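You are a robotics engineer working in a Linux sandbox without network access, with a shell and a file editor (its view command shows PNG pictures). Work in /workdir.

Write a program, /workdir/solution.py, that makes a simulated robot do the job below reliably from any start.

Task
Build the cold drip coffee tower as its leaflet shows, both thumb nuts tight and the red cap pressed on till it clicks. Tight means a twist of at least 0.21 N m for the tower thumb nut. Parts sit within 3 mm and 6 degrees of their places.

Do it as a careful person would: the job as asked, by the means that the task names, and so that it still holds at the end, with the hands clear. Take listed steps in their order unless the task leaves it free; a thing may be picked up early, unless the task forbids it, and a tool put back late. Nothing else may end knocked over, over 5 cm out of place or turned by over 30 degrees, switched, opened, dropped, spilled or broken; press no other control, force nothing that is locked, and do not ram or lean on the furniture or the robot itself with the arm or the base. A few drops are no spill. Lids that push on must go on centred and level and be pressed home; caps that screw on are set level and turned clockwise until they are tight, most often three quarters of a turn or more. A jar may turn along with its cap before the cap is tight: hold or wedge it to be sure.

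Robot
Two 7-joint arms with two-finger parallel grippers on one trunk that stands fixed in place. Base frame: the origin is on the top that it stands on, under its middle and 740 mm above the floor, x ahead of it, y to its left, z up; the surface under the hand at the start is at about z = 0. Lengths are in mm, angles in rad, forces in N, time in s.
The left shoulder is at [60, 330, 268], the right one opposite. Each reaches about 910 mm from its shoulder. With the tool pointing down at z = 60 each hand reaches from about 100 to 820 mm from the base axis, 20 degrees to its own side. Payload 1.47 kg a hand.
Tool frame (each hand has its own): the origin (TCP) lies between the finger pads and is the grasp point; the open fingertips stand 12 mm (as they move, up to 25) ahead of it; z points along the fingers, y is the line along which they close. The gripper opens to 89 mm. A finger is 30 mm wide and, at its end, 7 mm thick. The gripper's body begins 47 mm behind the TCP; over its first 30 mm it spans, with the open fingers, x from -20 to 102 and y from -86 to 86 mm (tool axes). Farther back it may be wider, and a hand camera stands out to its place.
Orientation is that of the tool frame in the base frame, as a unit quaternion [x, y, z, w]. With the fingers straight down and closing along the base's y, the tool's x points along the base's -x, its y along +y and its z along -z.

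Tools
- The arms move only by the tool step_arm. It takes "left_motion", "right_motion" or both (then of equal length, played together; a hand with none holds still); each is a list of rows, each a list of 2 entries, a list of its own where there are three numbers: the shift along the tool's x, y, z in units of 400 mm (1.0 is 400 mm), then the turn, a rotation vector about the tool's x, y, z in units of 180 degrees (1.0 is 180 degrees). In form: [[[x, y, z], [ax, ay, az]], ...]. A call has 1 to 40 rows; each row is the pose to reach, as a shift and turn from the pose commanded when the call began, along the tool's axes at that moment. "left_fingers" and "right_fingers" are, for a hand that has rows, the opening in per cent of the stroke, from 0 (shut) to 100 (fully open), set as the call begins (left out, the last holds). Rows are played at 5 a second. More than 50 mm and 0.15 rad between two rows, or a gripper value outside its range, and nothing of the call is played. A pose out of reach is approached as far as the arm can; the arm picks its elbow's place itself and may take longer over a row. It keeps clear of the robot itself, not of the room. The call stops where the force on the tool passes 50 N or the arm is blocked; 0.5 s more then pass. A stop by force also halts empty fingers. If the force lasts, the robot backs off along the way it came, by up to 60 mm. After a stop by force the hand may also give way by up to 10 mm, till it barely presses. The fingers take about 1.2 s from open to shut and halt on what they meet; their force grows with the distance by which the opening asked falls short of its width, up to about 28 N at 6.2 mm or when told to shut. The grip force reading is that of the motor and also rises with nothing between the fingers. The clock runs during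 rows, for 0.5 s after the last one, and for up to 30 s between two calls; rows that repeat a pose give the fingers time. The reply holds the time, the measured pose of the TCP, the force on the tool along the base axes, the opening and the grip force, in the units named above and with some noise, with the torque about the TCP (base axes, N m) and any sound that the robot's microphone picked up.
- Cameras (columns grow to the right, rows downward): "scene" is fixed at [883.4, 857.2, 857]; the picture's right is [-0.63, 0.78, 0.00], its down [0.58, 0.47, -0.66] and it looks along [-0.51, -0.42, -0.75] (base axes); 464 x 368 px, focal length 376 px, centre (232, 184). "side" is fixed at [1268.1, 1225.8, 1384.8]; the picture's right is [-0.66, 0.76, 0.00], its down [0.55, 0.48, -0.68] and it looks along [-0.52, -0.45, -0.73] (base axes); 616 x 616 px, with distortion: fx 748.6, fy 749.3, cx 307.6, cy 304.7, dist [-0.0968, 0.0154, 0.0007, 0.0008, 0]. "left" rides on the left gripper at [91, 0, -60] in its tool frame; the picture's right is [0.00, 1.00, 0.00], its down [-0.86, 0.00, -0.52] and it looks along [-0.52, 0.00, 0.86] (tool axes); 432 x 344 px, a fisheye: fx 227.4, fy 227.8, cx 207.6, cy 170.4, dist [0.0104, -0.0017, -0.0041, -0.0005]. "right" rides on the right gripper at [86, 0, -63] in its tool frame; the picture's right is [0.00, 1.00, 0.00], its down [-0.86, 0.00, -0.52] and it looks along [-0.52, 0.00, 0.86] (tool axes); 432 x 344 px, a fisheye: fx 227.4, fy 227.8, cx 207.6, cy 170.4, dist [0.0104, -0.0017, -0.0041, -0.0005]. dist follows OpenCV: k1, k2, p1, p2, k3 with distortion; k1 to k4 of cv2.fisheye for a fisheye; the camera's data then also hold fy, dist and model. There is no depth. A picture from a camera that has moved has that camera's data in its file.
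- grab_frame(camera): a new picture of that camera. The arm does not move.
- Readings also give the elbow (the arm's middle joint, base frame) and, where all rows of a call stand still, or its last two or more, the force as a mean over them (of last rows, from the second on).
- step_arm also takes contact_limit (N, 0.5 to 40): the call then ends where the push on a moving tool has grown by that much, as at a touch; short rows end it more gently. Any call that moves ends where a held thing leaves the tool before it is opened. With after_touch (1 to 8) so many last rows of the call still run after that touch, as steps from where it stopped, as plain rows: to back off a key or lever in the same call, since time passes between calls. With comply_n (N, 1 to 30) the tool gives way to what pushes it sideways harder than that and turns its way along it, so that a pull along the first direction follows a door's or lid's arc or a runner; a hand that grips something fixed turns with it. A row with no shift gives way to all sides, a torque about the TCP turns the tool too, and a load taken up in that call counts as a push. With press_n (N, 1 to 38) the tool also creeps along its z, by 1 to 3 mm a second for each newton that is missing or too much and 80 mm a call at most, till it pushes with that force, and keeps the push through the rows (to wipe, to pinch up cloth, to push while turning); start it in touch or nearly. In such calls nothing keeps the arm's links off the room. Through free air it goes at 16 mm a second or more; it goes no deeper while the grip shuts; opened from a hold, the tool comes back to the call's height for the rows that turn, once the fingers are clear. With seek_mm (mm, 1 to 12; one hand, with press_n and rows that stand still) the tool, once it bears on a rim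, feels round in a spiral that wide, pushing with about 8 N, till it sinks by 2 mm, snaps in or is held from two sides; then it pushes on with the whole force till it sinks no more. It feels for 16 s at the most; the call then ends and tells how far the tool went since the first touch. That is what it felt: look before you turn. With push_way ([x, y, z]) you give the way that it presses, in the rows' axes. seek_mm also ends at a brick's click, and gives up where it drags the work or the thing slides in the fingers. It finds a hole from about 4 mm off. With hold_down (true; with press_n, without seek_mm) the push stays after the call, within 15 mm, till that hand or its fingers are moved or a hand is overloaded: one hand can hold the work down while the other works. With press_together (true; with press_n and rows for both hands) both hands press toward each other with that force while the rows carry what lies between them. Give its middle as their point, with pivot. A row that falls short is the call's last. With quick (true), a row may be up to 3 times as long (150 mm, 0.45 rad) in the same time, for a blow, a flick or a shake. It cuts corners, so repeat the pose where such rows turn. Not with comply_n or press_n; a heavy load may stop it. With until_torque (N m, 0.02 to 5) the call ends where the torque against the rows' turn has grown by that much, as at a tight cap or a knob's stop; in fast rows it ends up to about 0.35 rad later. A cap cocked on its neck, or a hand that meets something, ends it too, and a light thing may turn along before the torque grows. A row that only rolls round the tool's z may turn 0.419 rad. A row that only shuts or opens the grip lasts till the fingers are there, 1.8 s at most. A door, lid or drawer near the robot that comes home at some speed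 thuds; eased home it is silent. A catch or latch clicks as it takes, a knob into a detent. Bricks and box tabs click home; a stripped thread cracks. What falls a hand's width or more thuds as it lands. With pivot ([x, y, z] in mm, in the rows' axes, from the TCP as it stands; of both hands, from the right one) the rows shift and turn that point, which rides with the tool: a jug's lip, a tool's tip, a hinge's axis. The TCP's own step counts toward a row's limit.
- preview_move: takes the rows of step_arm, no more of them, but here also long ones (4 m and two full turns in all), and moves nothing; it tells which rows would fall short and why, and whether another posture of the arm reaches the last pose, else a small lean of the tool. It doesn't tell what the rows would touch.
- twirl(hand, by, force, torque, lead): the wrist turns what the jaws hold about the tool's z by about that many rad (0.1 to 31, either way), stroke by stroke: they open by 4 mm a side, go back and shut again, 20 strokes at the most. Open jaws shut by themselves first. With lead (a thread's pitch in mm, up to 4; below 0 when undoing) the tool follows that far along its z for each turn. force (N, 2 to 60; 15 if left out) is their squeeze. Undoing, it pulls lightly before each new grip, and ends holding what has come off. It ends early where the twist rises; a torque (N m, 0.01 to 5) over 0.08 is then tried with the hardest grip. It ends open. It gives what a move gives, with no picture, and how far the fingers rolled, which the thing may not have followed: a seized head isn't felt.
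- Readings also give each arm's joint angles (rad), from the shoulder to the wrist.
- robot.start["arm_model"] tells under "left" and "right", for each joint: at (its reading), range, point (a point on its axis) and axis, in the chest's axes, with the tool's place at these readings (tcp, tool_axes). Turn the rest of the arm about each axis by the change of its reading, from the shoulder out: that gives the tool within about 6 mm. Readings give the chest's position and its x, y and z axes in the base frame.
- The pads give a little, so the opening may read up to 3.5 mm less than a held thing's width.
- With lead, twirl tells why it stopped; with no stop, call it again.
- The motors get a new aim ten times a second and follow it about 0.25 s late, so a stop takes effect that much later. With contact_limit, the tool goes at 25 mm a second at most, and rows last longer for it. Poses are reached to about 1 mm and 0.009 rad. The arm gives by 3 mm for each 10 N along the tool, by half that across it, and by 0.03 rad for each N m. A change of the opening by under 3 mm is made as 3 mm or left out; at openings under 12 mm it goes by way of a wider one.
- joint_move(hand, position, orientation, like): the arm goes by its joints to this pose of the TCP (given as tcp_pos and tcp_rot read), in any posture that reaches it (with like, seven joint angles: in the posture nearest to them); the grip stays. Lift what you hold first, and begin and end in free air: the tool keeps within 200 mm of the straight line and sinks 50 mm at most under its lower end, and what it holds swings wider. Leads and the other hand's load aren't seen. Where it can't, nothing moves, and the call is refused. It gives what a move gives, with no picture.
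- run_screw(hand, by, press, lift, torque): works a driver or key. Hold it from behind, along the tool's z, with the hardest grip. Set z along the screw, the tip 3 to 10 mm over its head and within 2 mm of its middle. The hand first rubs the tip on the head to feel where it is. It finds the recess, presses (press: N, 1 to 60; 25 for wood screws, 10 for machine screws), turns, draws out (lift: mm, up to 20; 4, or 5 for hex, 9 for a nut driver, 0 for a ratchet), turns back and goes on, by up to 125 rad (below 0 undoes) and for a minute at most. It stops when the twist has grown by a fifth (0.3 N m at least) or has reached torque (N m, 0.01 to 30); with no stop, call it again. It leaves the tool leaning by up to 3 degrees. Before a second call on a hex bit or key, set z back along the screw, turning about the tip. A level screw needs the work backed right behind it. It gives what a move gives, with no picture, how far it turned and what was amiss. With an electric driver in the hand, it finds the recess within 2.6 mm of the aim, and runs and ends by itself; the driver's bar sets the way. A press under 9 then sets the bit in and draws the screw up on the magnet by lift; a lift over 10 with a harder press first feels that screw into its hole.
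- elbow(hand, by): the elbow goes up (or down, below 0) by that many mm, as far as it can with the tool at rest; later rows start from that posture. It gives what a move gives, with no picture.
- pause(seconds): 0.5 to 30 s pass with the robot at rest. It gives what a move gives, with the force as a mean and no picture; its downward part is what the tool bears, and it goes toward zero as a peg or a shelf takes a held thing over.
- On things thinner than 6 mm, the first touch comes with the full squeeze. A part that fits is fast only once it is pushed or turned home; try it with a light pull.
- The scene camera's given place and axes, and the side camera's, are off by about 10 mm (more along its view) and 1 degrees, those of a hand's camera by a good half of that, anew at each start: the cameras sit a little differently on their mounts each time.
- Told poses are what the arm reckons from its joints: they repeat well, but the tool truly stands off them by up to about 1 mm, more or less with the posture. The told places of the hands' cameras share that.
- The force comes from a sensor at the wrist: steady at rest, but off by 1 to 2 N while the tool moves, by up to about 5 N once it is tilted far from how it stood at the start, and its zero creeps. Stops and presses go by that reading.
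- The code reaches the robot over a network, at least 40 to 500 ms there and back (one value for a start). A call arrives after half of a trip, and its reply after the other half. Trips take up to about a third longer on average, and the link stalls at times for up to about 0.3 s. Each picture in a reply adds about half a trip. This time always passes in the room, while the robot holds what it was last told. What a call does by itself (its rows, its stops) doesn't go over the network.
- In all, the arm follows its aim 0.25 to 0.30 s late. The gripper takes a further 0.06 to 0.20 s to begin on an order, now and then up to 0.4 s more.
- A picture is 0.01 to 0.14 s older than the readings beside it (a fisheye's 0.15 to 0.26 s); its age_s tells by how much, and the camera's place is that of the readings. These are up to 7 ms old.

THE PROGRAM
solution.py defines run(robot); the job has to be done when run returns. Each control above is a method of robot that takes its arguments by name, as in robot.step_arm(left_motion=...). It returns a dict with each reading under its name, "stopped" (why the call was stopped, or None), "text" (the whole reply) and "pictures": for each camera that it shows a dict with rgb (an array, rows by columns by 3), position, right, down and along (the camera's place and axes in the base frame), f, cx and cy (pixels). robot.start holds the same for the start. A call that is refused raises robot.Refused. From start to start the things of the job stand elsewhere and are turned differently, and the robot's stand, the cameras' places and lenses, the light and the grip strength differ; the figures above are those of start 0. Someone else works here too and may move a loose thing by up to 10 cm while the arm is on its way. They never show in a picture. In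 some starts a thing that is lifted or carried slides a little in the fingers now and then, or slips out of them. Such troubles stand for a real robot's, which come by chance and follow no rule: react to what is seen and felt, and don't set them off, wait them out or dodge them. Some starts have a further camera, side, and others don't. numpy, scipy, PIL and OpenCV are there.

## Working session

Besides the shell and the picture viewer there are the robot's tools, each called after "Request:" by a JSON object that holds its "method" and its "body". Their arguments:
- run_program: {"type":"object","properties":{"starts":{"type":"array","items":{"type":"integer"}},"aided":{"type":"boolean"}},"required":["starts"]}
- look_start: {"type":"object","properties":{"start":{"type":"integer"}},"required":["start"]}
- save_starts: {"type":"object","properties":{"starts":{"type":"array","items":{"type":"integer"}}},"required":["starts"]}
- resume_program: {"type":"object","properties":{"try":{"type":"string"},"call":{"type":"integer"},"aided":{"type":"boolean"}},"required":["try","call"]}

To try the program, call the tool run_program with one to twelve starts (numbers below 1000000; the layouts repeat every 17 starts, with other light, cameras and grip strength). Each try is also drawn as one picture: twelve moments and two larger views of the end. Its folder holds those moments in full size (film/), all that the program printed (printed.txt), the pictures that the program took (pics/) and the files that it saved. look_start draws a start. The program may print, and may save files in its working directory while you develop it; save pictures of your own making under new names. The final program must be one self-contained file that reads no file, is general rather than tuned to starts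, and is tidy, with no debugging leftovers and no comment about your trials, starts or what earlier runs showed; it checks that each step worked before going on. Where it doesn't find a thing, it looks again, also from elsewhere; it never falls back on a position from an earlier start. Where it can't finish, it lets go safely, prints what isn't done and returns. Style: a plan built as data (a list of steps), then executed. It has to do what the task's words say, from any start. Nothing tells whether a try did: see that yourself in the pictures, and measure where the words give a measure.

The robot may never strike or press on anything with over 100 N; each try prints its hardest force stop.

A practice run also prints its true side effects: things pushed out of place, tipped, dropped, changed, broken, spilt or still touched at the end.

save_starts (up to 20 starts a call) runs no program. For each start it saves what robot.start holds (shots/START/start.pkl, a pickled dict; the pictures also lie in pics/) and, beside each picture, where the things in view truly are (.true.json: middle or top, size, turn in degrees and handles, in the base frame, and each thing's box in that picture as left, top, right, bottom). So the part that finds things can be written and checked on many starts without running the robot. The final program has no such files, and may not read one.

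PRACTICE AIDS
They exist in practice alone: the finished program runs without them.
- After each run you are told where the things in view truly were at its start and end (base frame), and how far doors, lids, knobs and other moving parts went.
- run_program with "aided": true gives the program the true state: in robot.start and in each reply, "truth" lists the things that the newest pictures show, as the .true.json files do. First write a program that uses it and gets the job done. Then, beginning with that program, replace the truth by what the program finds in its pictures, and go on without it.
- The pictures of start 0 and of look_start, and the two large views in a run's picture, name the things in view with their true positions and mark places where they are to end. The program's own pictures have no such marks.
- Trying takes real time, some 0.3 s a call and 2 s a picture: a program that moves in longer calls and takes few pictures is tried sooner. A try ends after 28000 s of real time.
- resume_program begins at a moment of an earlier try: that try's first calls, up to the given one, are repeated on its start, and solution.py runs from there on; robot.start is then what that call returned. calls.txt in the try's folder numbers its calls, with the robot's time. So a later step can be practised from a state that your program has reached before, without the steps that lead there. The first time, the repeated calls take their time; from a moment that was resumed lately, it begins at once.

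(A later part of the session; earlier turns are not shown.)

```bash
cd /workdir/dev/src; cat 30_see.py 35_find.py
```

```text
# ---------------------------------------------------------------- pictures and edge fitting

@dataclass(eq=False)
class Thing:
    kind: str
    pose: Pose

    @property
    def shape(self):
        return SHAPES[self.kind]


@dataclass(eq=False)
class Mount:
    """How a camera sits on its hand, as told and as found, and the colour that it gives the table top."""
    told: Pose
    pose: Pose
    paint: np.ndarray = None


def told_pose(picture):
    axes = np.stack([picture[key] for key in ("right", "down", "along")], 1)
    return Pose(np.array(picture["position"], float), Rotation.from_matrix(axes).as_matrix())


class View:
    """A picture; pose is that of the hand that carries the camera, and opening that of its fingers."""

    def __init__(self, picture, mount, pose=ORIGIN, opening=None):
        self.mount, self.pose, self.opening = mount, pose, opening
        self.lens = {key: value for key, value in picture.items() if key != "rgb"}
        self.rgb = np.asarray(picture["rgb"], np.float32)
        self.size = np.array(self.rgb.shape[1::-1])
        mix = np.array([[0.33, 1.1, 0.7], [0.45, -1.1, 0.7], [0.22, 0.0, -1.4]], np.float32)
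        self.tones = cv2.GaussianBlur(self.rgb @ mix / np.percentile(self.rgb, 70), (0, 0), 0.6)

    @property
    def camera(self):
        return self.pose @ self.mount.pose

    def project(self, points):
        x, y, z = np.moveaxis(self.camera.inv()(points), -1, 0)
        lens, k = self.lens, self.lens.get("dist", np.zeros(5))
        if lens.get("model") == "fisheye":
            r = np.hypot(x, y) + 1e-9
            theta = np.arctan2(r, z)
            scale = theta * np.polyval([*k[3::-1], 1], theta ** 2) / r
            u, v = x * scale, y * scale
            wild = theta > 1.06
        else:
            x, y = x / np.maximum(z, 1), y / np.maximum(z, 1)
            r2 = x ** 2 + y ** 2
            scale = np.polyval([k[4], k[1], k[0], 1], r2)
            u = x * scale + 2 * k[2] * x * y + k[3] * (r2 + 2 * x ** 2)
            v = y * scale + 2 * k[3] * x * y + k[2] * (r2 + 2 * y ** 2)
            wild = r2 > 2.5
        return np.stack([lens["f"] * u + lens["cx"] + 1e4 * wild, lens.get("fy", lens["f"]) * v + lens["cy"]], -1)

    def inside(self, pixels, border=2):
        return ((pixels >= border) & (pixels <= self.size - 1 - border)).all(-1)

    def hidden(self, points, things):
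        eye = self.camera.p
        solids = [(thing.shape, thing.pose) for thing in things]
        if self.opening is not None:
            solids.append((hand_shape(self.opening), self.pose))
        hidden = np.zeros(len(points), bool)
        for shape, pose in solids:
            back = pose.inv()
            hidden |= blocked(shape, back(points), back(eye))
        return hidden


def sample(image, pixels, smooth=cv2.INTER_LINEAR):
    flat = pixels.reshape(-1, 2).astype(np.float32)
    padded = np.resize(flat, (len(flat) // 1024 + 1, 1024, 2))
    values = cv2.remap(image, padded, None, smooth, borderMode=cv2.BORDER_REPLICATE)
    return values.reshape(-1, *image.shape[2:])[:len(flat)].reshape(*pixels.shape[:-1], *image.shape[2:])


@dataclass
class Edges:
    """The visible edge points of one thing in one view, and where the picture shows them."""
    view: View
    thing: Thing
    points: np.ndarray
    normals: np.ndarray
    numbers: np.ndarray
    sorts: np.ndarray
    found: np.ndarray = None
    weights: np.ndarray = None

    def pixels(self, shift=0.0):
        return self.view.project(self.thing.pose(self.points) + shift)

    def contrast(self, pixels):
        def tones(across):
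            return sample(self.view.tones, pixels + across * self.normals)

        step = np.linalg.norm(tones(0.7) - tones(-0.7), axis=-1)
        if not (self.sorts == BAND).any():
            return step
        ridge = 2 * tones(0)[..., 0] - tones(1.5)[..., 0] - tones(-1.5)[..., 0]
        return np.where(self.sorts == BAND, np.maximum(ridge, 0), step)

    def search(self, span):
        """Finds, across each edge point, the nearest clear step in the picture."""
        pixels, offsets = self.pixels(), np.arange(-span - 0.5, span + 0.6, 0.5)
        steps = self.contrast(pixels + offsets[:, None, None] * self.normals)
        before, middle, after = steps[:-2], steps[1:-1], steps[2:]
        merit = middle * ((middle > before) & (middle >= after)) / (1 + (offsets[1:-1, None] / (0.6 * span)) ** 2)
        best, each = merit.argmax(0), np.arange(len(pixels))
        before, middle, after = before[best, each], middle[best, each], after[best, each]
        offset = offsets[1:-1][best] + 0.25 * (after - before) / np.maximum(2 * middle - before - after, 1e-6)
        self.found = pixels + np.clip(offset, -span, span)[:, None] * self.normals
        self.weights = (merit[best, each] > 0) * middle ** 2 / (middle ** 2 + 0.08 ** 2) * np.where(self.sorts, 1, 0.5)
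        return self

    def misses(self, shift=0.0):
        return ((self.pixels(shift) - self.found) * self.normals).sum(-1)


def edges_of(view, thing, others=(), every=2.0):
    eye = thing.pose.inv()(view.camera.p)
    points, along, numbers, sorts = edge_points(thing.shape, eye, every * np.linalg.norm(eye) / view.lens["f"])
    placed = thing.pose(points)
    pixels = view.project(placed)
    run = view.project(thing.pose(points + 0.5 * along)) - pixels
    keep = view.inside(pixels, 4)
    keep[keep] = ~view.hidden(placed[keep], [thing, *(other for other in others if other is not thing)])
    return Edges(view, thing, points[keep], unit(run[keep, ::-1] * [1, -1]), numbers[keep], sorts[keep])


def nudged(pose, step):
    """A pose shifted along, and turned about, its own axes."""
    return pose @ Pose(np.asarray(step[:3], float), turn(step[3:]))


def adjust(edges, spreads, homes, cut):
    """One robust least-squares step. spreads: how far the pose of each thing, mount or view may stray from home."""
    slots = {key: np.arange(6 * k, 6 * k + 6) for k, key in enumerate(spreads)}
    prior = 1 / np.maximum(np.concatenate(list(spreads.values())), 1e-6) ** 2
    strays = [homes[key].inv() @ key.pose for key in spreads]
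    normal, pull = np.diag(prior), prior * np.concatenate([np.r_[s.p, turn_of(s.R)] for s in strays])
    for e in edges:
        miss, placed = e.misses(), e.thing.pose(e.points)
        slope = (e.misses(0.05 * np.eye(3)[:, None]) - miss).T / 0.05
        movers = [(key, frame, sign) for key, frame, sign in
                  ((e.thing, e.thing.pose, 1), (e.view.mount, e.view.camera, -1), (e.view, e.view.pose, -1)) if key in slots]
        jacobian = np.hstack([sign * np.hstack([slope @ frame.R, np.cross(placed - frame.p, slope) @ frame.R])
                              for _, frame, sign in movers])
        slot = np.concatenate([slots[key] for key, _, _ in movers])
        weight = e.weights * np.maximum(1 - (miss / cut) ** 2, 0) ** 2 / 1.5 ** 2
        normal[np.ix_(slot, slot)] += jacobian.T @ (weight[:, None] * jacobian)
        pull[slot] += jacobian.T @ (weight * miss)
    step = -np.linalg.solve(normal, pull)
    for key, slot in slots.items():
        key.pose = nudged(key.pose, step[slot])
    return normal


def fit(pairs, spreads, others=(), spans=(4, 2.5, 1.5, 1.5), homes=None):
    """Moves things (and camera mounts) until their edges lie on those of the pictures; pairs are (view, thing)."""
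    homes = {key: key.pose for key in spreads} | (homes or {})
    for span in spans:
        edges = [e.search(span) for e in (edges_of(view, thing, others) for view, thing in pairs) if len(e.points) > 5]
        for cut in (1.5 * span, span, 0.8 * span):
            adjust(edges, spreads, homes, cut)
    return edges


def agreement(edges):
    """The share of a fitted thing's edges that the pictures bear out."""
    borne = [e.weights * np.exp(-(e.misses() / 0.8) ** 2) for e in edges]
    return sum(b.sum() for b in borne) / (sum(np.where(e.sorts, 1, 0.5).sum() for e in edges) + 5)


def finger_edges(views, blur=0.01):
    """The edges of the open fingers, on a picture made of the lightest background that the views have."""
    rgb = cv2.GaussianBlur(np.max([view.rgb for view in views if view.opening > WIDEST - 1], 0), (0, 0), blur)
    view = View(views[0].lens | {"rgb": rgb}, views[0].mount)
    points, along, numbers, _ = edge_points(FINGER_EDGES, view.camera.p, 0.5)
    run = view.project(points + 0.5 * along) - view.project(points)
    return Edges(view, Thing("fingers", ORIGIN), points, unit(run[:, ::-1] * [1, -1]), numbers, np.full(len(points), OUTLINE))


def standing(thing, stray):
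    """How far a thing that stands on the table may stray from its pose in a fit."""
    return np.array([stray, stray, 0.3, 0, 0, stray / 100 * (thing.kind in ("base", "shelf"))])


MOUNT_SPREAD = np.array([6, 6, 12, 0.012, 0.012, 0.012])


def place_camera(views):
    """Finds roughly how a camera sits on its hand, from where it shows the open fingers."""
    mount = views[0].mount
    edges = finger_edges(views, 2.5)
    across, along = np.arange(-16.0, 17, 2), np.arange(-36.0, 37, 2)
    shifts = np.array(list(itertools.product(across, across, along))) @ mount.pose.R.T
    merit = [edges.contrast(edges.pixels(-some[:, None])).sum(1) for some in np.array_split(shifts, 12)]
    mount.pose = mount.pose.shifted(shifts[np.concatenate(merit).argmax()])
    for span in (5, 3):
        edges = [finger_edges(views).search(span)]
        for cut in (1.5 * span, span, 0.8 * span):
            adjust(edges, {mount: MOUNT_SPREAD * [1, 1, 1, 0.2, 0.2, 0.2]}, {mount: mount.told}, cut)


def calibrate(views, things, spans=(4, 2.5, 1.5, 1.5)):
    """Refines a camera's mount and the things' places together, from the open fingers and from several sides."""
    mount = views[0].mount
    spreads = {thing: standing(thing, 30) for thing in things} | {view: np.repeat([0.4, 0.0012], 3) for view in views}
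    homes = {key: key.pose for key in spreads} | {mount: mount.told}
    for span in spans:
        edges = [edges_of(view, thing, things) for view in views for thing in things
                 if np.linalg.norm(thing.pose.p - view.camera.p) < 750]
        edges = [e.search(span) for e in edges + [finger_edges(views)] if len(e.points) > 10]
        for cut in (1.5 * span, span, 0.8 * span):
            adjust(edges, spreads | {mount: MOUNT_SPREAD}, homes, cut)


# ---------------------------------------------------------------- finding things on the table

# Lightness, warmth and greenness (logarithms, against the table top nearby): their means and their spreads.
WOOD = [((-0.75, 0.72, -0.065), (0.17, 0.14, 0.03))]
BRASS = [((-0.35, 0.72, 0.13), (0.22, 0.1, 0.025))]
COLOURS = {
    "table": [((-0.02, 0, 0), (0.09, 0.022, 0.01))],
    "leaflet": [((0.1, 0.33, 0), (0.2, 0.06, 0.02))],
    "base": WOOD,
    "shelf": WOOD,
    "carafe": [((-0.7, 0.85, -0.06), (0.15, 0.3, 0.05)), ((-0.77, 1.22, 0.16), (0.1, 0.12, 0.05))],
    "cup": [((-0.05, 0.23, -0.01), (0.33, 0.04, 0.012))],
    "sieve": [((-0.05, 0.17, -0.02), (0.12, 0.03, 0.01))],
    "spreader": [((-1.0, 0.16, -0.02), (0.15, 0.09, 0.015))],
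    "sleeve": BRASS,
    "nut": BRASS,
    "jar": [((-0.23, 0.03, 0.05), (0.16, 0.06, 0.015))],
    "valve": BRASS,
    "lid": [((-0.15, 0.82, 0.06), (0.08, 0.06, 0.02))],
    "cap": [((-0.58, 0.96, -0.38), (0.18, 0.2, 0.06))],
}
ANY_COLOUR = 0.25


def log_colours(rgb):
    r, g, b = np.moveaxis(np.log(cv2.GaussianBlur(rgb, (0, 0), 0.7) + 12), 2, 0)
    return np.stack([(r + g + b) / 3, r - b, g - (r + b) / 2], 2)


def off_hue(colours, paint):
    return np.hypot(colours[..., 1] - paint[1], 2 * (colours[..., 2] - paint[2]))


def table_paint(views):
    """The table top's colour in one camera's pictures: that of the bluest large and light patch."""
    colours = np.vstack([log_colours(view.rgb)[::3, ::3].reshape(-1, 3) for view in views])
    colours = colours[colours[:, 0] > np.percentile(colours[:, 0], 90) - 0.6]
    paint = np.median(colours[colours[:, 1] < np.percentile(colours[:, 1], 6)], 0)
    for _ in range(6):
        paint = colours[off_hue(colours, paint) < 0.05].mean(0)
    return paint


def against_table(view):
    """A picture's colours less that of the table top nearby, which takes out light, shade and colour cast."""
    colours, paint = log_colours(view.rgb), view.mount.paint
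    alike = (off_hue(colours, paint) < 0.07) & (colours[..., 0] > paint[0] - 0.8)
    alike = cv2.erode(alike.astype(np.float32), np.ones((3, 3)))[..., None]
    sums = cv2.GaussianBlur(np.dstack([colours * alike, alike]), (0, 0), 20)
    return (colours - (sums[..., :3] + 0.01 * paint) / (sums[..., 3:] + 0.01)).astype(np.float32)


def likelihood(colours, kind):
    total = 0
    for mean, spread in COLOURS[kind]:
        covariance = np.diag(np.square(spread)) + 0.28 ** 2 * np.outer(mean, mean)
        whiten = np.linalg.cholesky(np.linalg.inv(2 * covariance)).T
        off = cv2.transform(colours, np.column_stack([whiten, -whiten @ mean]))
        total += np.exp(-cv2.transform(off ** 2, np.ones((1, 3)))) / np.float32(np.linalg.det(2 * np.pi * covariance) ** 0.5)
    return total


@functools.cache
def pieces(kind):
    """Sets of points whose convex hulls make up a shape."""
    ring = np.array([heading(a) for a in np.arange(13) * np.pi / 6])
    found = [np.array(list(itertools.product(*zip(*box)))) for box in SHAPES[kind].boxes]
    for x, z0, z1, bore, radius in SHAPES[kind].tubes:
        rings = np.array([[x, 0, z] + r * ring for z in (z0, z1) for r in (bore, radius)])
        found += [rings[:, k:k + 2].reshape(-1, 3) for k in range(12)] if kind == "shelf" and not x else [np.vstack(rings[1::2])]
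    return found


class Chart:
    """Pictures laid onto a square of the table's plane, and what they tell of the things there."""

    def __init__(self, views, centre, reach, cell):
        steps = np.arange(-reach, reach, cell)
        self.views, self.cell = views, cell
        self.ground = np.stack([*np.meshgrid(centre[0] + steps, centre[1] + steps), np.zeros((len(steps),) * 2)], 2)
        self.weights, self.colours = [], []
        for view in views:
            pixels, eye = view.project(self.ground), view.camera.p
            seen = view.inside(pixels)
            seen[seen] = ~view.hidden(self.ground[seen], [])
            self.colours.append(cv2.remap(against_table(view), np.float32(pixels), None, cv2.INTER_LINEAR))
            self.weights.append(np.float32(seen * eye[2] * (cell * view.lens["f"]) ** 2
                                           / np.linalg.norm(self.ground - eye, axis=2) ** 3))
        self.table = [likelihood(colours, "table") for colours in self.colours]
        self.bare = np.any([(weight > 0.003 * cell ** 2) & (table > 4 * ANY_COLOUR)
                            for weight, table in zip(self.weights, self.table)], 0)

    def layers(self, kind):
        """For each picture and cell, in pixels: the evidence for a kind less that for the table, that for it, and all."""
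        owns = [likelihood(colours, kind) for colours in self.colours]
        return [cv2.merge([(own - table) * weight / (own + table + ANY_COLOUR), own * weight / (own + table + ANY_COLOUR), weight])
                for own, table, weight in zip(owns, self.table, self.weights)]

    def index(self, point):
        """Column and row of the cell at a point."""
        return np.round((point[..., :2] - self.ground[0, 0, :2]) / self.cell).astype(int)

    def shadow(self, view, thing, border):
        """The cells that a thing hides in a picture, as a mask, and the mask's first column and row."""
        eye, parts = view.camera.p, pieces(thing.kind)
        corners = thing.pose(np.vstack(parts))
        cast = eye + (corners - eye) * (eye[2] / np.maximum(eye[2] - corners[:, 2:], 0.3 * eye[2]))
        low = self.index(cast.min(0)) - border
        size = self.index(cast.max(0)) + border + 1 - low
        fine = np.zeros(3 * size[::-1], np.uint8)
        cast = np.int32(3 * ((cast[:, :2] - self.ground[0, 0, :2]) / self.cell - low) + 1.5)
        for points in np.split(cast, np.cumsum([len(part) for part in parts])[:-1]):
            cv2.fillConvexPoly(fine, cv2.convexHull(points), 255)
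        return cv2.resize(fine, tuple(size), interpolation=cv2.INTER_AREA) / np.float32(255), low

    def explain(self, thing):
        """Takes what a known thing hides out of further searches."""
        for view, weight in zip(self.views, self.weights):
            mask, low = self.shadow(view, thing, 2)
            weight *= 1 - window(cv2.dilate(mask, np.ones((3, 3))), -low, weight.shape)

    def match(self, thing, layers, span):
        """Slides a thing's outline over the pictures; gives its best score (1 at most) and its pose there."""
        slide, rim = round(span / self.cell), max(3, round(10 / self.cell))
        sums = np.zeros((4, 2 * slide + 1, 2 * slide + 1), np.float32)
        for view, layer in zip(self.views, layers):
            if window(layer, self.index(thing.pose.p) - slide, sums.shape[1:])[..., 2].any():
                mask, low = self.shadow(view, thing, rim + 1)
                ring = cv2.dilate(mask, np.ones((2 * rim + 1,) * 2)) - cv2.dilate(mask, np.ones((3, 3)))
                gain, own, weight = cv2.split(window(layer, low - slide, np.add(mask.shape, 2 * slide)))
                sums += [cv2.matchTemplate(*pair, cv2.TM_CCORR)
                         for pair in ((gain, mask), (weight, mask), (own, ring), (weight, ring))]
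        gain, area, spill, around = sums
        score = gain / np.maximum(area + 15, 0.6 * area.max()) - spill / (around + 1)
        best = np.unravel_index(score.argmax(), score.shape)
        return score[best], thing.pose.shifted(self.cell * np.array([best[1] - slide, best[0] - slide, 0]))

    def search(self, kind, stances, allowed, count):
        """The likeliest places of a kind among the allowed cells: (score, thing). stances: its poses at the origin."""
        layers = self.layers(kind)
        size = np.ptp(stances[0](np.vstack(pieces(kind))), axis=0)[:2].mean()
        _, own, weight = cv2.split(sum(layers))
        own = own / (weight + 0.002 * self.cell ** 2) * allowed * cv2.dilate(np.float32(~self.bare), np.ones((3, 3)))
        near, far = (cv2.GaussianBlur(own, (0, 0), share * size / self.cell) for share in (0.25, 0.7))
        heat, span = near - far, 15 + 0.4 * size
        found = []
        while len(found) < count and heat.max() > 0.02:
            seed = self.ground[np.unravel_index(heat.argmax(), heat.shape)]
            score, pose = max((self.match(Thing(kind, stance.shifted(seed)), layers, span) for stance in stances),
                              key=lambda trial: trial[0])
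            for place in (seed, pose.p):
                heat[np.linalg.norm(self.ground - place, axis=2) < 10 + 0.6 * size] = 0
            found.append((score, Thing(kind, pose)))
        return found


def window(image, low, shape):
    """A part of an image from a column and row on, with zeros where it reaches beyond the image."""
    shift = np.float32([[1, 0, -low[0]], [0, 1, -low[1]]])
    return cv2.warpAffine(image, shift, (int(shape[1]), int(shape[0])), flags=cv2.INTER_NEAREST)


def turned(period, count):
    return [upright(0, 0, 0, period * k / count) for k in range(count)]
```

```bash
cd /workdir/dev/src; cat 40_space.py 50_arm.py 55_bench.py
```

```text
# ---------------------------------------------------------------- free space and paths

FAR = 60.0
LINK_MARGIN = 18.0
OWN_MARGIN = 30.0
TRAVEL_MARGIN = 18.0
JOINT_COST = np.array([1.0, 1.2, 0.8, 0.8, 0.6, 0.6, 0.25])


def block(x, y, z0, z1, radius=0.0, half=(0.0, 0.0), yaw=0.0, skin=0.0, bore=0.0):
    """An upright box with rounded corners: a cylinder if it has no sides, a ball if it is all skin."""
    return [x, y, np.cos(yaw), np.sin(yaw), *half, radius, z0, z1, skin, radius - bore if bore else 1e4]


def ball_blocks(balls, extra=0.0):
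    return [block(x, y, z, z, skin=r + extra) for x, y, z, r in balls]


def thing_balls(thing):
    """Balls that cover a part, in its own axes."""
    balls = []
    for x, z0, z1, _, radius in thing.shape.tubes:
        layers = int(np.ceil((z1 - z0) / 12))
        half = (z1 - z0) / layers / 2
        for z in z0 + half * (2 * np.arange(layers) + 1):
            if radius < 16:
                balls.append((x, 0, z, np.hypot(radius, half)))
            else:
                balls += [(*([x, 0, z] + (radius - 7) * heading(a)), 10) for a in np.arange(10) * np.pi / 5]
    return np.array(balls + [(*np.mean(box, 0), 14) for box in thing.shape.boxes])


def laden_balls(opening, part, hold):
    """Balls of a hand and of the part that it holds, in tool axes."""
    held = thing_balls(part)
    return np.vstack([hand_balls(opening), np.column_stack([hold(held[:, :3]), held[:, 3]])])


def thing_blocks(thing):
    pose = thing.pose
    if pose.tilt > 0.1:
        balls = thing_balls(thing)
        return ball_blocks(np.column_stack([pose(balls[:, :3]), balls[:, 3]]))
    z = pose.p[2]
    blocks = [block(*pose([x, 0, 0])[:2], z + z0, z + z1, radius, bore=bore)
              for x, z0, z1, bore, radius in thing.shape.tubes]
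    return blocks + [block(*pose(np.add(low, high) / 2)[:2], z + low[2], z + high[2], 0, np.subtract(high, low)[:2] / 2,
                           pose.yaw) for low, high in thing.shape.boxes]


def distances(points, blocks):
    x, y, cos, sin, half_u, half_v, radius, z0, z1, skin, wall = blocks.T
    dx, dy, z = points[..., :1] - x, points[..., 1:2] - y, points[..., 2:3]
    u, v = np.abs(dx * cos + dy * sin) - half_u, np.abs(dy * cos - dx * sin) - half_v
    side = np.hypot(np.maximum(u, 0), np.maximum(v, 0)) + np.minimum(np.maximum(u, v), 0) - radius
    side, height = np.maximum(side, -side - wall), np.maximum(z - z1, z0 - z)
    return np.hypot(np.maximum(side, 0), np.maximum(height, 0)) + np.minimum(np.maximum(side, height), 0) - skin


def gaps(balls, blocks):
    """For each set of balls, its least distance from the blocks (FAR at most)."""
    balls, blocks = np.asarray(balls, np.float32), np.asarray(blocks, np.float32).reshape(-1, 11)
    middle = balls[..., :3].mean(-2, keepdims=True)
    extent = (np.linalg.norm(balls[..., :3] - middle, axis=-1) + balls[..., 3]).max(-1)
    near = (distances(middle, blocks)[:, 0] < extent[:, None] + FAR).any(0)
    return (distances(balls, blocks[near]) - balls[..., 3:]).min((-2, -1), initial=FAR)


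def hand_gaps(poses, balls, blocks):
    return gaps([np.column_stack([pose(balls[:, :3]), balls[:, 3]]) for pose in poses], blocks)


class Space:
    """The joint angles at which one arm is clear of the blocks and of itself; close: the hand may touch the blocks."""

    def __init__(self, chain, hand, blocks, close=False):
        bare, load = np.split(hand, [len(hand_balls(0))])
        self.bulk = np.vstack([bare[bare[:, 3] > 6], load - [0, 0, 0, OWN_MARGIN - 12]])
        self.chain, self.hand, self.close = chain, self.bulk if close else np.vstack([self.bulk, hand]), close
        x, y, z = chain.shoulder
        self.blocks = np.array(blocks)
        self.column = np.array([block(x, y, 0, 25, 66), block(x, y, 25, z, 52)])

    def spare(self, q):
        """By how many mm each posture is clear beyond the margins."""
        links, hand = self.chain.balls(np.atleast_2d(q), self.hand)
        inner, outer = links[:, :10], np.concatenate([links[:, -4:], hand[:, :len(self.bulk)]], 1)
        apart = np.linalg.norm(inner[:, :, None, :3] - outer[:, None, :, :3], axis=-1)
        own = np.minimum((apart - inner[:, :, None, 3] - outer[:, None, :, 3]).min((1, 2)), gaps(outer, self.column))
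        spare = np.minimum(gaps(links[:, 2:], self.blocks) - LINK_MARGIN, own - OWN_MARGIN)
        return spare if self.close else np.minimum(spare, gaps(hand[:, len(self.bulk):], self.blocks) - TRAVEL_MARGIN)

    def admits(self, q):
        return (self.spare(q) > -5) & (self.chain.slack(q) > 0)

    def track(self, q, poses):
        """The postures along a run of tool poses, as far as the arm can follow it and stays clear."""
        postures = self.chain.follow(q, poses)
        return postures[np.cumprod(self.admits(postures)) > 0] if len(postures) else postures

    def swivel(self, a, b, pose):
        """Small steps from one posture to another with the tool at rest, or None."""
        count = int(np.abs(b - a) @ JOINT_COST / 0.35) + 1
        way = [a]
        for left in range(count, 0, -1):
            way += list(self.track(way[-1] + (b - way[-1]) / left, [pose]))
        steps = np.abs(np.diff(way, axis=0)) @ JOINT_COST
        return way if len(way) > count and steps.max() < 0.6 else None

    def passes(self, a, b, floor=0.0):
        count = int(np.abs(b - a) @ [600, 600, 400, 500, 300, 300, 110] / 22) + 4
        q = np.linspace(a, b, count)
        return all(self.spare(q[k::4]).min() >= floor for k in (2, 0, 1, 3))

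    def path(self, start, goal, tries=500):
        """Waypoints from start to goal: two trees are grown until they meet, then corners are cut."""
        floor = min(self.spare([start, goal]).min() - 1, 0)
        if self.passes(start, goal, floor):
            return [start, goal]
        dice = np.random.default_rng(0)
        trees = [[start]], [[goal]]
        for attempt in range(tries):
            near, far = trees[attempt % 2], trees[1 - attempt % 2]
            aim = start + dice.random() * (goal - start) + dice.normal(size=7) * dice.uniform(0.2, 1.0)
            stem = min(near, key=lambda way: np.abs(way[-1] - aim) @ JOINT_COST)
            step = aim - stem[-1]
            node = stem[-1] + step * min(1, dice.uniform(0.2, 1.2) / np.linalg.norm(step))
            if self.chain.slack(node) < 0 or self.spare(node)[0] < 0 or not self.passes(stem[-1], node, floor):
                continue
            near.append(stem + [node])
            other = min(far, key=lambda way: np.abs(way[-1] - node) @ JOINT_COST)
            if self.passes(node, other[-1], floor):
                way = near[-1] + other[::-1]
                return self.shortened(way[::-1] if attempt % 2 else way, floor)
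        return None

    def shortened(self, way, floor):
        for _ in range(3):
            k = 1
            while k < len(way) - 1:
                before, after = way[k - 1], way[k + 1]
                if self.passes(before, after, floor):
                    del way[k]
                    continue
                nearer = (2 * way[k] + before + after) / 4
                if self.spare(nearer)[0] > 0 and self.passes(before, nearer, floor) and self.passes(nearer, after, floor):
                    way[k] = nearer
                k += 1
        return way


# ---------------------------------------------------------------- the arms

class Link:
    """The robot's controls and its latest readings."""

    def __init__(self, robot):
        self.robot, self.reading = robot, robot.start

    def call(self, control, **arguments):
        try:
            reply = getattr(self.robot, control)(**arguments)
        except self.robot.Refused as refusal:
            raise Trouble(f"{control} was refused: {refusal}") from refusal
        if "left_tcp_pos" in reply:
            self.reading = reply
        return reply


class Arm:
    """One arm. aim: the tool's commanded pose. load: the part that it holds. hold: that part's pose in tool axes."""

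    def __init__(self, link, side):
        start = link.robot.start
        self.link, self.side = link, side
        self.mount = Mount(*[self.tool.inv() @ told_pose(start["pictures"][side])] * 2)
        self.chain = Chain(start["arm_model"][side], Pose(np.array(start["chest position"], float)))
        self.aim, self.rest, self.before = self.tool, self.q, self.q
        self.load, self.hold, self.width = None, None, 0.0
        self.views, self.still = [], True
        self.shunned = []

    def read(self, name):
        return np.array(self.link.reading[f"{self.side}_{name}"], float)

    @property
    def q(self):
        return self.read("joint angles")

    @property
    def tool(self):
        return Pose(self.read("tcp_pos"), Rotation.from_quat(self.read("tcp_rot")).as_matrix())

    @property
    def opening(self):
        return float(self.read("opening"))

    @property
    def holding(self):
        return self.opening > 0.6 * self.width

    def grip(self, part):
        """Notes that the fingers have shut on a part."""
        self.load, self.hold, self.width = part, self.tool.inv() @ part.pose, self.opening

    def reach(self, point):
        return np.linalg.norm((point - self.chain.shoulder)[..., :2], axis=-1)

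    def bearing(self, point):
        return angle_about(UP, heading(0), point - self.chain.shoulder)

    def shuns(self, postures):
        """Which of the postures are like one in which a move has failed."""
        return np.any([np.zeros(len(postures))] + [self.chain.apart(postures, bad) < 50 for bad in self.shunned], 0)

    def hand(self):
        """Balls of the hand and of what it holds, in tool axes."""
        return laden_balls(self.opening, self.load, self.hold) if self.load else hand_balls(self.opening)

    def order(self, control, aim, **arguments):
        """Gives a control that takes the tool to a new aim; tells why it stopped short, or None."""
        self.before = self.q
        stopped = self.link.call(control, **arguments)["stopped"]
        self.aim = self.tool if stopped or np.linalg.norm(self.tool.p - aim.p) > 3 else aim
        self.still = False
        if self.load:
            self.load.pose = self.tool @ self.hold
            if stopped and "left the tool" in stopped:
                self.width = np.inf
            if not self.holding:
                raise Slip(f"the {self.load.kind} slipped out of the fingers")
        return stopped

    def glide_through(self, poses, opening=None, **options):
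        """Moves the tool through poses, five a second; tells why it stopped short, or None."""
        start, shift = self.aim, poses[-1].p - self.aim.p
        ways = [start.inv() @ pose for pose in poses]
        options[f"{self.side}_motion"] = [[list(way.p / 400), list(turn_of(way.R) / np.pi)] for way in ways]
        if opening is not None:
            options[f"{self.side}_fingers"] = float(np.clip(100 * opening / WIDEST, 0, 100))
        stopped = self.order("step_arm", poses[-1], **options)
        if stopped and "row's line" in stopped:
            self.aim = start.toward(poses[-1], (self.tool.p - start.p) @ shift / max(shift @ shift, 1e-6))
        return stopped

    def glide(self, goal, step=30.0, rest=0, **options):
        """Moves the tool along a straight line and rests there for some rows."""
        step = max(step, np.linalg.norm(goal.p - self.aim.p) / (38 - rest))
        stopped = self.glide_through(stepped([self.aim, goal], step) + [goal] * rest, **options)
        self.still = rest > 0 and not stopped
        return stopped

    def expect(self, goal, stopped):
        if stopped or np.linalg.norm(self.tool.p - goal.p) > 6:
            self.shunned.append(self.q)
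            if "blocked" in (stopped or ""):
                back = self.before - self.q
                self.take_posture(self.q + back * 0.2 / max(np.abs(back).max(), 0.2))
            raise Trouble(f"the {self.side} hand did not get where it was sent ({stopped or 'out of reach'})")

    def move(self, goal, **options):
        """A glide that is to meet nothing."""
        self.expect(goal, self.glide(goal, **options))

    def tour(self, poses):
        """Goes through poses, which are to meet nothing."""
        for first in range(0, len(poses), 22):
            rows = poses[first:first + 22]
            self.expect(rows[-1], self.glide_through(rows))

    def fingers(self, opening):
        self.glide(self.aim, opening=opening, rest=2 + int(abs(opening - self.opening) / 14))

    def take_posture(self, q):
        pose = self.chain.pose(q)
        return self.order("joint_move", pose, hand=self.side, position=list(pose.p), like=list(q),
                          orientation=list(Rotation.from_matrix(pose.R).as_quat()))

    def swing(self, way):
        """Follows waypoints of joint angles, in legs short enough to keep to the straight line between them."""
        for a, b in zip(way, way[1:]):
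            legs = int(np.abs(b - a) @ JOINT_COST / 1.2) + 1
            for q in np.linspace(a, b, legs + 1)[1:]:
                stopped = self.take_posture(q)
                self.expect(self.chain.pose(q), stopped or ("its elbow strayed" if self.chain.apart(self.q, q) > 30 else None))

    def look(self):
        """A picture, once the hand has been still for long enough."""
        if not self.still:
            self.link.call("pause", seconds=0.5)
            self.still = True
        picture = self.link.call("grab_frame", camera=self.side)["pictures"][self.side]
        return View(picture, self.mount, self.tool, self.opening)


# ---------------------------------------------------------------- the bench: where things are and how a hand gets there

LOOSE_TOP = 92.0
WALL_TRIM = 35.0
CARRY_STEP = 16.0
TRUNK = [block(0, 0, 0, 60, 55), block(-35, 0, 60, 135, 10, (70, 45))] + [
    block(22 - 0.245 * z, 0, z, z, skin=32) for z in range(140, 1000, 30)]
UNSEEN_ROOM = [block(1280, 0, 0, 280, half=(1000, 3000)), block(-1190, 0, 0, 2000, half=(1000, 3000))]


def level(height):
    return [block(0, 0, -100, height, half=(3000, 3000))]


def headroom(poses, hand, blocks):
    """How far a hand has to rise from each pose to be free to travel over blocks that stand on the table."""
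    rises = np.full(len(poses), 315.0)
    for less in (160, 80, 40, 20, 10, 5):
        free = hand_gaps([pose.raised(dz - less) for pose, dz in zip(poses, rises)], hand, blocks) > TRAVEL_MARGIN + 2
        rises -= less * free
    return rises


def awkwardness(swivels):
    """A posture is easiest with the wrist in the arm's plane, and nearly as easy with the wrist turned right over."""
    return np.minimum(0.5 * np.abs(swivels), 0.3 + 0.5 * (np.pi - np.abs(swivels)))


@dataclass(frozen=True)
class Approach:
    """A way straight down to the goal of this number, from one posture to another."""
    cost: float
    number: int
    top: np.ndarray
    bottom: np.ndarray


class Bench:
    """What stands on the table, and the two arms, of which one works while the other rests."""

    def __init__(self, robot):
        self.link = Link(robot)
        self.arms = [Arm(self.link, side) for side in HANDS]
        self.top, self.room = None, UNSEEN_ROOM
        self.loose, self.tower, self.furniture = [], [], []
        self.missing = BOLD_PARTS + FINE_PARTS

    @property
    def things(self):
        return self.tower + self.loose + self.furniture

    @property
    def base(self):
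        return self.tower[0]

    def other(self, arm):
        return self.arms[arm is self.arms[0]]

    def handiest(self, point):
        """The arms, the one for which a point is neither near nor far first."""
        return sorted(self.arms, key=lambda arm: abs(arm.reach(point) - 420))

    def floor_space(self, points):
        """How far points of the table top are from its edges and from the robot's feet."""
        feet = [TRUNK[0]] + [block(*arm.chain.shoulder[:2], 0, 25, 66) for arm in self.arms]
        tall = np.array([self.top, *feet]) + 1e4 * (np.eye(11)[8] - np.eye(11)[7])
        room = distances(points, tall)
        return np.minimum(-room[..., 0], room[..., 1:].min(-1))

    def clutter(self, without=()):
        return [each for thing in self.things if thing not in without for each in thing_blocks(thing)]

    def blocks(self, arm, without=()):
        """All that an arm is to keep clear of, but for the table."""
        other = self.other(arm)
        x, y, z = other.chain.shoulder
        links, hand = other.chain.balls(other.rest[None], hand_balls(WIDEST))
        blocks = TRUNK + self.room + [block(x, y, 0, z, 64)] + self.clutter([arm.load, *without])
        return blocks + ball_blocks(links[0], 15) + ball_blocks(hand[0][hand[0, :, 3] > 6], 25)

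    def air(self, arm, hand):
        """The space in which an arm travels fast: over the height of the loose parts, wherever these may be."""
        return Space(arm.chain, hand, self.blocks(arm) + level(LOOSE_TOP))

    def rise(self, arm):
        dz, = headroom([arm.aim], arm.hand(), self.clutter([arm.load]) + level(LOOSE_TOP))
        if dz:
            arm.glide(arm.aim.raised(dz), step=CARRY_STEP if arm.load else 30)

    def make_way(self, arm):
        """Takes the other arm to its place of rest."""
        other = self.other(arm)
        if other.chain.apart(other.q, other.rest) > 20:
            self.swing(other, other.rest)

    def travel(self, arm, q):
        self.make_way(arm)
        self.swing(arm, q)

    def swing(self, arm, q):
        self.rise(arm)
        way = self.air(arm, arm.hand()).path(arm.q, q)
        try:
            if way is None:
                raise Trouble(f"there is no free path for the {arm.side} arm")
            arm.swing(way)
        except Trouble:
            arm.shunned.append(q)
            raise

    def posture(self, arm, pose):
        """The easiest free posture for a pose in free air, or None."""
        postures, swivels = arm.chain.solve(pose)
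        if not len(postures):
            return None
        free = self.air(arm, arm.hand()).spare(postures) > 3
        costs = 2 * awkwardness(swivels) + 0.3 * np.abs(postures - arm.q) @ JOINT_COST + 0.1 / (arm.chain.slack(postures) + 0.1)
        return postures[free][costs[free].argmin()] if free.any() else None

    def park(self, arm):
        """Picks the arm's place of rest, as far out to its own side as there is room, and takes it there."""
        outward = np.sign(arm.chain.shoulder[1])
        for bearing in outward * np.arange(1.0, -0.1, -0.2):
            spot = arm.chain.shoulder + 380 * heading(bearing) + 200 * UP
            q = self.posture(arm, Pose(spot, fingers_down(bearing)))
            if q is not None:
                self.swing(arm, q)
                break
        arm.rest = arm.q

    def approaches(self, arm, goals, bare, laden, without=(), roll=0.0):
        """Ways to come straight down from free air to one of the goals (tool poses), the best first.

        bare: the hand's balls near the goal. laden: those with the part that it carries. roll: the turn that the
        wrist must have room for either way.
        """
        chain, blocks, air = arm.chain, self.blocks(arm, without), self.air(arm, laden)
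        numbers = [k for k, gap in enumerate(hand_gaps(goals, bare, level(0))) if gap > 1 and len(chain.solve(goals[k].raised(30))[0])]
        if not numbers:
            return []
        options = []
        for number, dz in zip(numbers, headroom([goals[k] for k in numbers], laden, self.clutter([arm.load]) + level(LOOSE_TOP))):
            gap = hand_gaps([goals[number].raised(z) for z in np.arange(0, dz + 12, 12)], bare, blocks).min()
            tops, swivels = chain.solve(goals[number].raised(dz))
            if gap > 2 and len(tops):
                options += [(q, number, dz, 8 / gap + awkwardness(swivel))
                            for q, swivel, spare in zip(tops, swivels, air.spare(tops)) if spare > -4]
        if not options:
            return []
        tops, numbers, rises, costs = (np.array(column) for column in zip(*options))
        places, axes = (np.array([getattr(goals[k], name) for k in numbers]) for name in "pR")
        near, q, fine, checked = Space(chain, bare, blocks, close=True), tops, ~arm.shuns(tops), [tops]
        for share in np.linspace(1, 0, 7)[1:]:
            q, there = chain.pursue(q, places + np.outer(share * (rises + 4) - 4, UP), axes)
            fine &= there & ~arm.shuns(q)
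            checked.append(q)
        checked = checked[::3] + [q + angle * np.eye(7)[6] for angle in (-roll, roll) if roll]
        spare, slack = (np.min([measure(each) for each in checked], 0) for measure in (near.spare, chain.slack))
        costs += 0.15 / (np.maximum(slack, 0) + 0.06) + 6 / (np.maximum(spare, -4) + 7)
        return [Approach(costs[k], numbers[k], tops[k], q[k]) for k in np.argsort(costs) if fine[k] and spare[k] > -4 and slack[k] > 0.02]

    def lanes(self, arm, first, last, hand, part):
        """Runs of tool poses that carry a part low over the table between two postures, the lowest first."""
        start, end = arm.chain.pose(first), arm.chain.pose(last)
        sweep = wrap(arm.bearing(end.p) - arm.bearing(start.p))
        rolled = sweep + last[6] - first[6]
        twist = rolled + wrap(angle_about(UP, start.R[:, 1], end.R[:, 1]) - rolled)
        untwisted = Pose(end.p, spin(UP, -twist) @ end.R)
        unknown = level(LOOSE_TOP if self.missing else 16)
        shares = np.linspace(0, 1, 8 + int(np.linalg.norm(end.p - start.p) / 25))
        found = []
        for bulge in (0, -70, 70, 150):
            reaches = np.interp(shares, [0, 1], [arm.reach(start.p), arm.reach(end.p)]) + bulge * np.sin(np.pi * shares)
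            poses = [Pose(arm.chain.shoulder * [1, 1, 0] + reach * heading(arm.bearing(start.p) + share * sweep),
                          spin(UP, share * twist) @ start.toward(untwisted, share).R) for share, reach in zip(shares, reaches)]
            heights = headroom([pose.raised(60) for pose in poses], hand, self.clutter([part]) + unknown) + 60
            heights[[0, -1]] = np.maximum(heights[[0, -1]], [start.p[2], end.p[2]])
            heights = np.max([heights, np.r_[heights[1:], 0], np.r_[0, heights[:-1]]], 0)
            heights = np.minimum(np.maximum.accumulate(heights), np.maximum.accumulate(heights[::-1])[::-1])
            brink = np.maximum(80 - self.floor_space(np.array([pose.p for pose in poses])), 0)
            found.append((np.mean(heights + 2 * brink) + 0.1 * abs(bulge), [pose.raised(z) for pose, z in zip(poses, heights)]))
        return [stepped([start, *poses, end], CARRY_STEP) for _, poses in sorted(found, key=lambda lane: lane[0])]

    def haul(self, arm, first, last, drop, hand, part):
        """How to carry a part between two postures: tool poses, postures that swivel the elbow, more poses; or None.

        Any other posture will do for the last one if the tool can go down by drop from there.
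        """
        space = Space(arm.chain, hand, self.blocks(arm, [part]), close=True)
        fixtures, end = self.blocks(arm, self.things), arm.chain.pose(last)
        descent = stepped([end, end.raised(-drop)], 30)
        for poses in self.lanes(arm, first, last, hand, part):
            if hand_gaps(poses, hand, fixtures).min() < 3:
                continue
            out = space.track(first, poses + descent)
            if len(out) == len(poses + descent) and not arm.shuns(out[len(poses):]).any():
                return poses, [], []
            out, back = out[:len(poses)], space.track(last, poses[::-1])[::-1]
            skipped = len(poses) - len(back)
            meetings = sorted(range(skipped, len(out)), key=lambda k: np.abs(out[k] - back[k - skipped]) @ JOINT_COST)
            for k in meetings[:12:4]:
                swivel = space.swivel(out[k], back[k - skipped], poses[k])
                if swivel:
                    return poses[:k + 1], swivel, poses[k + 1:]
        return None
```

```bash
cd /workdir/dev/src; cat 60_scout.py 80_plan.py
```

```text
# ---------------------------------------------------------------- looking for the parts

SURVEY_SPOTS = {"right": (400, -200), "left": (400, 380)}
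SURVEY_HEIGHT = 420.0
FOUND, GONE = 0.38, -0.3


def stances(kind):
    return turned(np.pi, 15) if kind in ("base", "shelf") else [ORIGIN]


class Scout:
    """Finds the table, the leaflet and the parts, and keeps the bench's record of them true."""

    def __init__(self, bench):
        self.bench = bench

    def look_round(self, arm, spot, height, count):
        """Pictures all round from over a spot."""
        bearing = arm.bearing(np.array([*spot, 0]))
        yaws = bearing - np.sign(arm.q[6] + 1e-9) * np.linspace(-np.pi, np.pi, 2 * count + 1)[1::2]
        views = []
        for yaw in yaws:
            q = self.bench.posture(arm, Pose(np.array([*spot, height]), fingers_down(yaw)))
            if q is not None:
                self.bench.travel(arm, q)
                if arm.opening < WIDEST - 1:
                    arm.fingers(WIDEST)
                views.append(arm.look())
        return views

    def survey(self):
        bench = self.bench
        for arm in bench.arms[::-1]:
            arm.views = self.look_round(arm, SURVEY_SPOTS[arm.side], SURVEY_HEIGHT, 4)
            arm.rest = arm.q
            if not arm.views:
                raise Trouble(f"the {arm.side} hand has no room to look round")
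            arm.mount.paint = table_paint(arm.views)
            place_camera(arm.views)
        views = bench.arms[0].views + bench.arms[1].views
        self.find_room(Chart(views, (300, 300), 1000, 8))
        for kinds, cell in ((BOLD_PARTS, 5), (BOLD_PARTS + FINE_PARTS, 3.5)):
            chart = Chart(views, bench.top[:2], 770, cell)
            for thing in bench.things:
                chart.explain(thing)
            self.identify(chart, kinds)
            for arm in bench.arms[::-1]:
                calibrate(arm.views, bench.tower + bench.loose, (5, 3, 2, 1.5))
        for arm in bench.arms[::-1]:
            bench.park(arm)

    def find_room(self, chart):
        """The table top, the wall along its back edge and the leaflet's easel."""
        bench = self.bench
        bare = cv2.morphologyEx(np.uint8(chart.bare), cv2.MORPH_OPEN, np.ones((4, 4)))
        count, labels, stats, _ = cv2.connectedComponentsWithStats(cv2.morphologyEx(bare, cv2.MORPH_CLOSE, np.ones((7, 7))))
        if count < 2:
            raise Trouble("the table top was not seen")
        cells = chart.ground[labels == 1 + stats[1:, cv2.CC_STAT_AREA].argmax()]
        centre, sides, degrees = cv2.minAreaRect(np.float32(cells[:, :2]))
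        along = np.pi / 2 + wrap(np.radians(degrees) - np.pi / 2 * (sides[0] > sides[1]), np.pi)
        table = upright(*centre, 0, along)
        bench.top = block(*centre, 0, 0, half=(max(sides) / 2, min(sides) / 2), yaw=along)
        bench.room = [block(*table([0, min(sides) / 2 + 1000 - WALL_TRIM, 0])[:2], 0, 2000, half=(3000, 1000), yaw=along)]
        easels = [upright(0, 0, 0, along + skew) for skew in np.radians(np.arange(-21, 22, 3))]
        score, leaflet = max(chart.search("leaflet", easels, bench.floor_space(chart.ground) > 0, 3),
                             key=lambda trial: trial[0], default=(0, None))
        if score > 0.25:
            bench.furniture.append(leaflet)

    def identify(self, chart, kinds):
        """Searches a chart for those of these kinds that are missing."""
        bench = self.bench
        allowed = bench.floor_space(chart.ground) > 0
        for kind in kinds:
            if kind not in self.bench.missing:
                continue
            trials = chart.search(kind, stances(kind), allowed, 5 if COLOURS[kind] is BRASS else 2)
            for score, thing in sorted(trials, key=lambda trial: -trial[0]):
                if score > FOUND and score + 0.05 > self.rival_score(chart, thing):
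                    chart.explain(thing)
                    self.bench.missing.remove(kind)
                    (bench.tower if kind == "base" else bench.loose).append(thing)
                    break

    def rival_score(self, chart, thing):
        """How well another missing part of the same colour fits at a thing's place."""
        rivals = {kind for kind in self.bench.missing if kind != thing.kind and COLOURS[kind] is COLOURS[thing.kind] is BRASS}
        return max((chart.match(Thing(kind, upright(*thing.pose.p[:2])), chart.layers(kind), 10)[0] for kind in rivals), default=0)

    def forget(self, part):
        if part in self.bench.loose:
            self.bench.loose.remove(part)
            self.bench.missing.append(part.kind)

    def take_stock(self, views, centre, reach, wanted=None):
        """Drops the loose parts that the pictures show to be gone (or the wanted one, unless it shows); seeks the missing."""
        bench = self.bench
        chart = Chart(views, centre, reach, reach / 100)
        for thing in bench.tower + bench.furniture:
            chart.explain(thing)
        for part in [part for part in bench.loose if np.abs(part.pose.p[:2] - centre[:2]).max() < reach]:
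            score, pose = chart.match(part, chart.layers(part.kind), 8)
            if score < (FOUND if part is wanted else GONE):
                self.forget(part)
            elif part is wanted:
                part.pose = pose
        for part in bench.loose:
            chart.explain(part)
        self.identify(chart, BOLD_PARTS + FINE_PARTS)

    def hunt(self, kind, near=None):
        """Looks for a missing part, first where it was last seen and then all over the table."""
        bench, wanted = self.bench, self.bench.missing.count(kind)
        x, y, cos, sin, length, depth = bench.top[:6]
        spots = [upright(x, y, 0, np.arctan2(sin, cos))([u * length, v * depth, 0])
                 for v in (-0.45, 0.3) for u in (-0.15, 0.25, -0.6, 0.6)]
        if near is not None:
            spots = [near] + sorted(spots, key=lambda spot: np.linalg.norm(spot - near))
        for spot in spots:
            for arm in bench.handiest(spot):
                away = (spot - arm.chain.shoulder) * [1, 1, 0]
                post = arm.chain.shoulder + unit(away) * np.clip(np.linalg.norm(away), 300, 580)
                views = self.look_round(arm, post[:2], 300, 3)
                if views:
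                    self.take_stock(views, spot, 330)
                    break
            if self.bench.missing.count(kind) < wanted:
                return
        raise Lost(f"the {kind} is nowhere to be seen")

    def follow_tower(self, view):
        """Measures the base anew; what is built on it moves along."""
        base, before = self.bench.base, self.bench.base.pose
        edges = fit([(view, base)], {base: np.array([3, 3, 0.5, 0, 0, 0.03])}, self.bench.things, (6, 4, 2.5, 1.5, 1.5),
                    {base: upright(*before.p[:2], 0, before.yaw)})
        for part in self.bench.tower[1:]:
            part.pose = base.pose @ before.inv() @ part.pose
        return agreement(edges)


# ---------------------------------------------------------------- the job

@dataclass(frozen=True)
class Step:
    action: str
    kind: str
    mate: str              # what takes the part
    seat: float            # height of its foot in its place
    ledges: tuple = ()     # heights of its foot at which it may catch on the way there
    x: float = 0.0         # along the base, from its middle

    def __str__(self):
        return f"{self.action} the {self.kind}" + ("" if not self.x else " on one post" if self.x < 0 else " on the other post")


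PLAN = [
    Step("set", "carafe", "base", 20, (24.2,)),
    Step("set", "shelf", "posts", 106, (212,)),
    Step("set", "cup", "shelf", 92, (118,)),
    Step("set", "sieve", "cup", 96, (146,)),
    Step("set", "spreader", "cup", 140, (160, 146)),
    Step("set", "sleeve", "posts", 118, (212,), -POST),
    Step("set", "sleeve", "posts", 118, (212,), POST),
    Step("set", "shelf", "posts", 184, (212,)),
    Step("set", "nut", "posts", 203.5, (212,), -POST),
    Step("tighten", "nut", "posts", 196, x=-POST),
    Step("set", "nut", "posts", 203.5, (212,), POST),
    Step("tighten", "nut", "posts", 196, x=POST),
    Step("set", "jar", "shelf", 178, (196,)),
    Step("set", "valve", "jar", 181, (246, 185)),
    Step("set", "lid", "jar", 239, (269, 261, 246)),
    Step("set", "cap", "valve", 263, (269,)),
    Step("press", "cap", "valve", 259),
]
TRIES = 6
TWIST = 0.3


class Builder:
    """Carries out the steps of the plan."""

    def __init__(self, robot):
        self.bench = Bench(robot)
        self.scout = Scout(self.bench)
        self.hands = Hands(self.bench, self.scout)
        self.last_seen = None

    def carry_out(self, step):
        for _ in range(TRIES):
            try:
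                self.empty_hands()
                return getattr(self, step.action)(step)
            except Lost:
                raise
            except Trouble as trouble:
                print(f"{step}: {trouble}")
        raise Trouble(f"gave up after {TRIES} tries")

    def set(self, step):
        bench, hands = self.bench, self.hands
        if not bench.tower:
            self.scout.hunt("base")
        if not any(part.kind == step.kind for part in bench.loose):
            self.scout.hunt(step.kind, self.last_seen)
        part = min((part for part in bench.loose if part.kind == step.kind),
                   key=lambda part: np.linalg.norm(part.pose.p - bench.base.pose.p))
        self.last_seen = part.pose.p
        errand = hands.fetch(part, hands.place_of(step), step.ledges[0] - step.seat + HOVER)
        place = hands.seat(errand.arm, step, errand.place)
        hands.let_go(errand.arm)
        part.pose = place
        bench.loose.remove(part)
        bench.tower.append(part)
        self.last_seen = None
        self.inspect(errand.arm, part)

    def inspect(self, arm, part, lows=(0,)):
        """Measures a part of the tower, which may lie lower than thought by any of these."""
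        view = arm.look()
        self.scout.follow_tower(view)
        others, trials = [thing for thing in self.bench.things if thing is not part], []
        for low in lows:
            trial = Thing(part.kind, part.pose.raised(-low))
            spread = np.array([1, 1, 1.5, 0, 0, 0.01 * (part.kind == "shelf")])
            trials.append((agreement(fit([(view, trial)], {trial: spread}, others)), trial.pose))
        return max(trials, key=lambda trial: trial[0])

    def built(self, step):
        place = self.hands.place_of(step).p
        return min((part for part in self.bench.tower if part.kind == step.kind), key=lambda part: np.linalg.norm(part.pose.p - place))

    def go_over(self, part, grasp, opening, roll=0.0):
        """Brings the first arm that can get at a part of the tower to just over it."""
        bench, bare = self.bench, hand_balls(opening)
        goals = [pose @ grasp.tool for pose in likenesses(part.kind, part.pose)]
        for arm in bench.handiest(part.pose.p):
            ways = bench.approaches(arm, goals, bare, bare, [part], roll)
            if ways:
                way = min(ways, key=lambda way: way.cost + 0.1 * np.abs(way.top - arm.q) @ JOINT_COST)
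                bench.travel(arm, way.top)
                arm.fingers(opening)
                arm.move(goals[way.number].raised(22), step=20, rest=2)
                return arm
        raise Trouble(f"no arm can get at the {part.kind}")

    def tighten(self, step):
        nut, grasp = self.built(step), grasps("nut")[0]
        arm = self.go_over(nut, grasp, grasp.opening(12), roll=0.8)
        tight = False
        for _ in range(7):
            _, seen = self.inspect(arm, nut, (-3, 0, 3, 6))
            nut.pose = upright(*seen.p[:2], max(seen.p[2], step.seat))
            if tight and nut.pose.p[2] < step.seat + 2.5:
                return
            level = fingers_down(arm.aim.yaw)
            arm.move(Pose(nut.pose(grasp.tool.p + 2.5 * UP), level), step=4, contact_limit=6)
            stopped = arm.order("twirl", arm.aim, hand=arm.side, by=31, force=20, torque=TWIST, lead=1.5)
            tight, arm.aim = "twist" in (stopped or ""), arm.tool
            arm.move(Pose(arm.aim.p + 20 * UP, fingers_down(arm.aim.yaw)), opening=grasp.opening(12), step=8, rest=2)
        raise Trouble("the nut does not get tight")

    def press(self, step):
        cap, top = self.built(step), grasp_at(15.3 * UP, fingers_down(0), 0)
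        arm = self.go_over(cap, top, 0)
        _, seen = self.inspect(arm, cap, (-3, 0, 3))
        goal = Pose(seen(top.tool.p), arm.aim.R)
        arm.move(goal.raised(5), step=10, rest=1)
        arm.glide(goal.raised(-6), step=1, contact_limit=4)
        for force in (10, 20, 30, 38):
            arm.glide(arm.aim, rest=10, press_n=force)
            arm.aim = arm.tool
            if "click" in self.bench.link.reading["text"]:
                break
        arm.move(arm.aim.raised(25), step=10, rest=2)
        self.inspect(arm, cap, (0, 3, 6))

    def empty_hands(self):
        """Sets down what a hand still holds."""
        for arm in self.bench.arms:
            if arm.load and not arm.holding:
                self.scout.forget(arm.load)
                arm.load, self.last_seen = None, arm.tool.p * [1, 1, 0]
            elif arm.load:
                self.hands.put_away(arm)
            elif arm.read("gripper_force") > 10 and arm.opening > 3:
                self.hands.let_go(arm)

    def withdraw(self):
        self.empty_hands()
        for arm in self.bench.arms:
            self.bench.make_way(arm)


def run(robot):
    builder, left = Builder(robot), list(PLAN)
    try:
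        builder.scout.survey()
        while left:
            builder.carry_out(left[0])
            left.pop(0)
        builder.withdraw()
    except Trouble as trouble:
        print(f"Stopped: {trouble}.")
    print("Not done: " + "; ".join(map(str, left)) if left else "The tower is built.")
```

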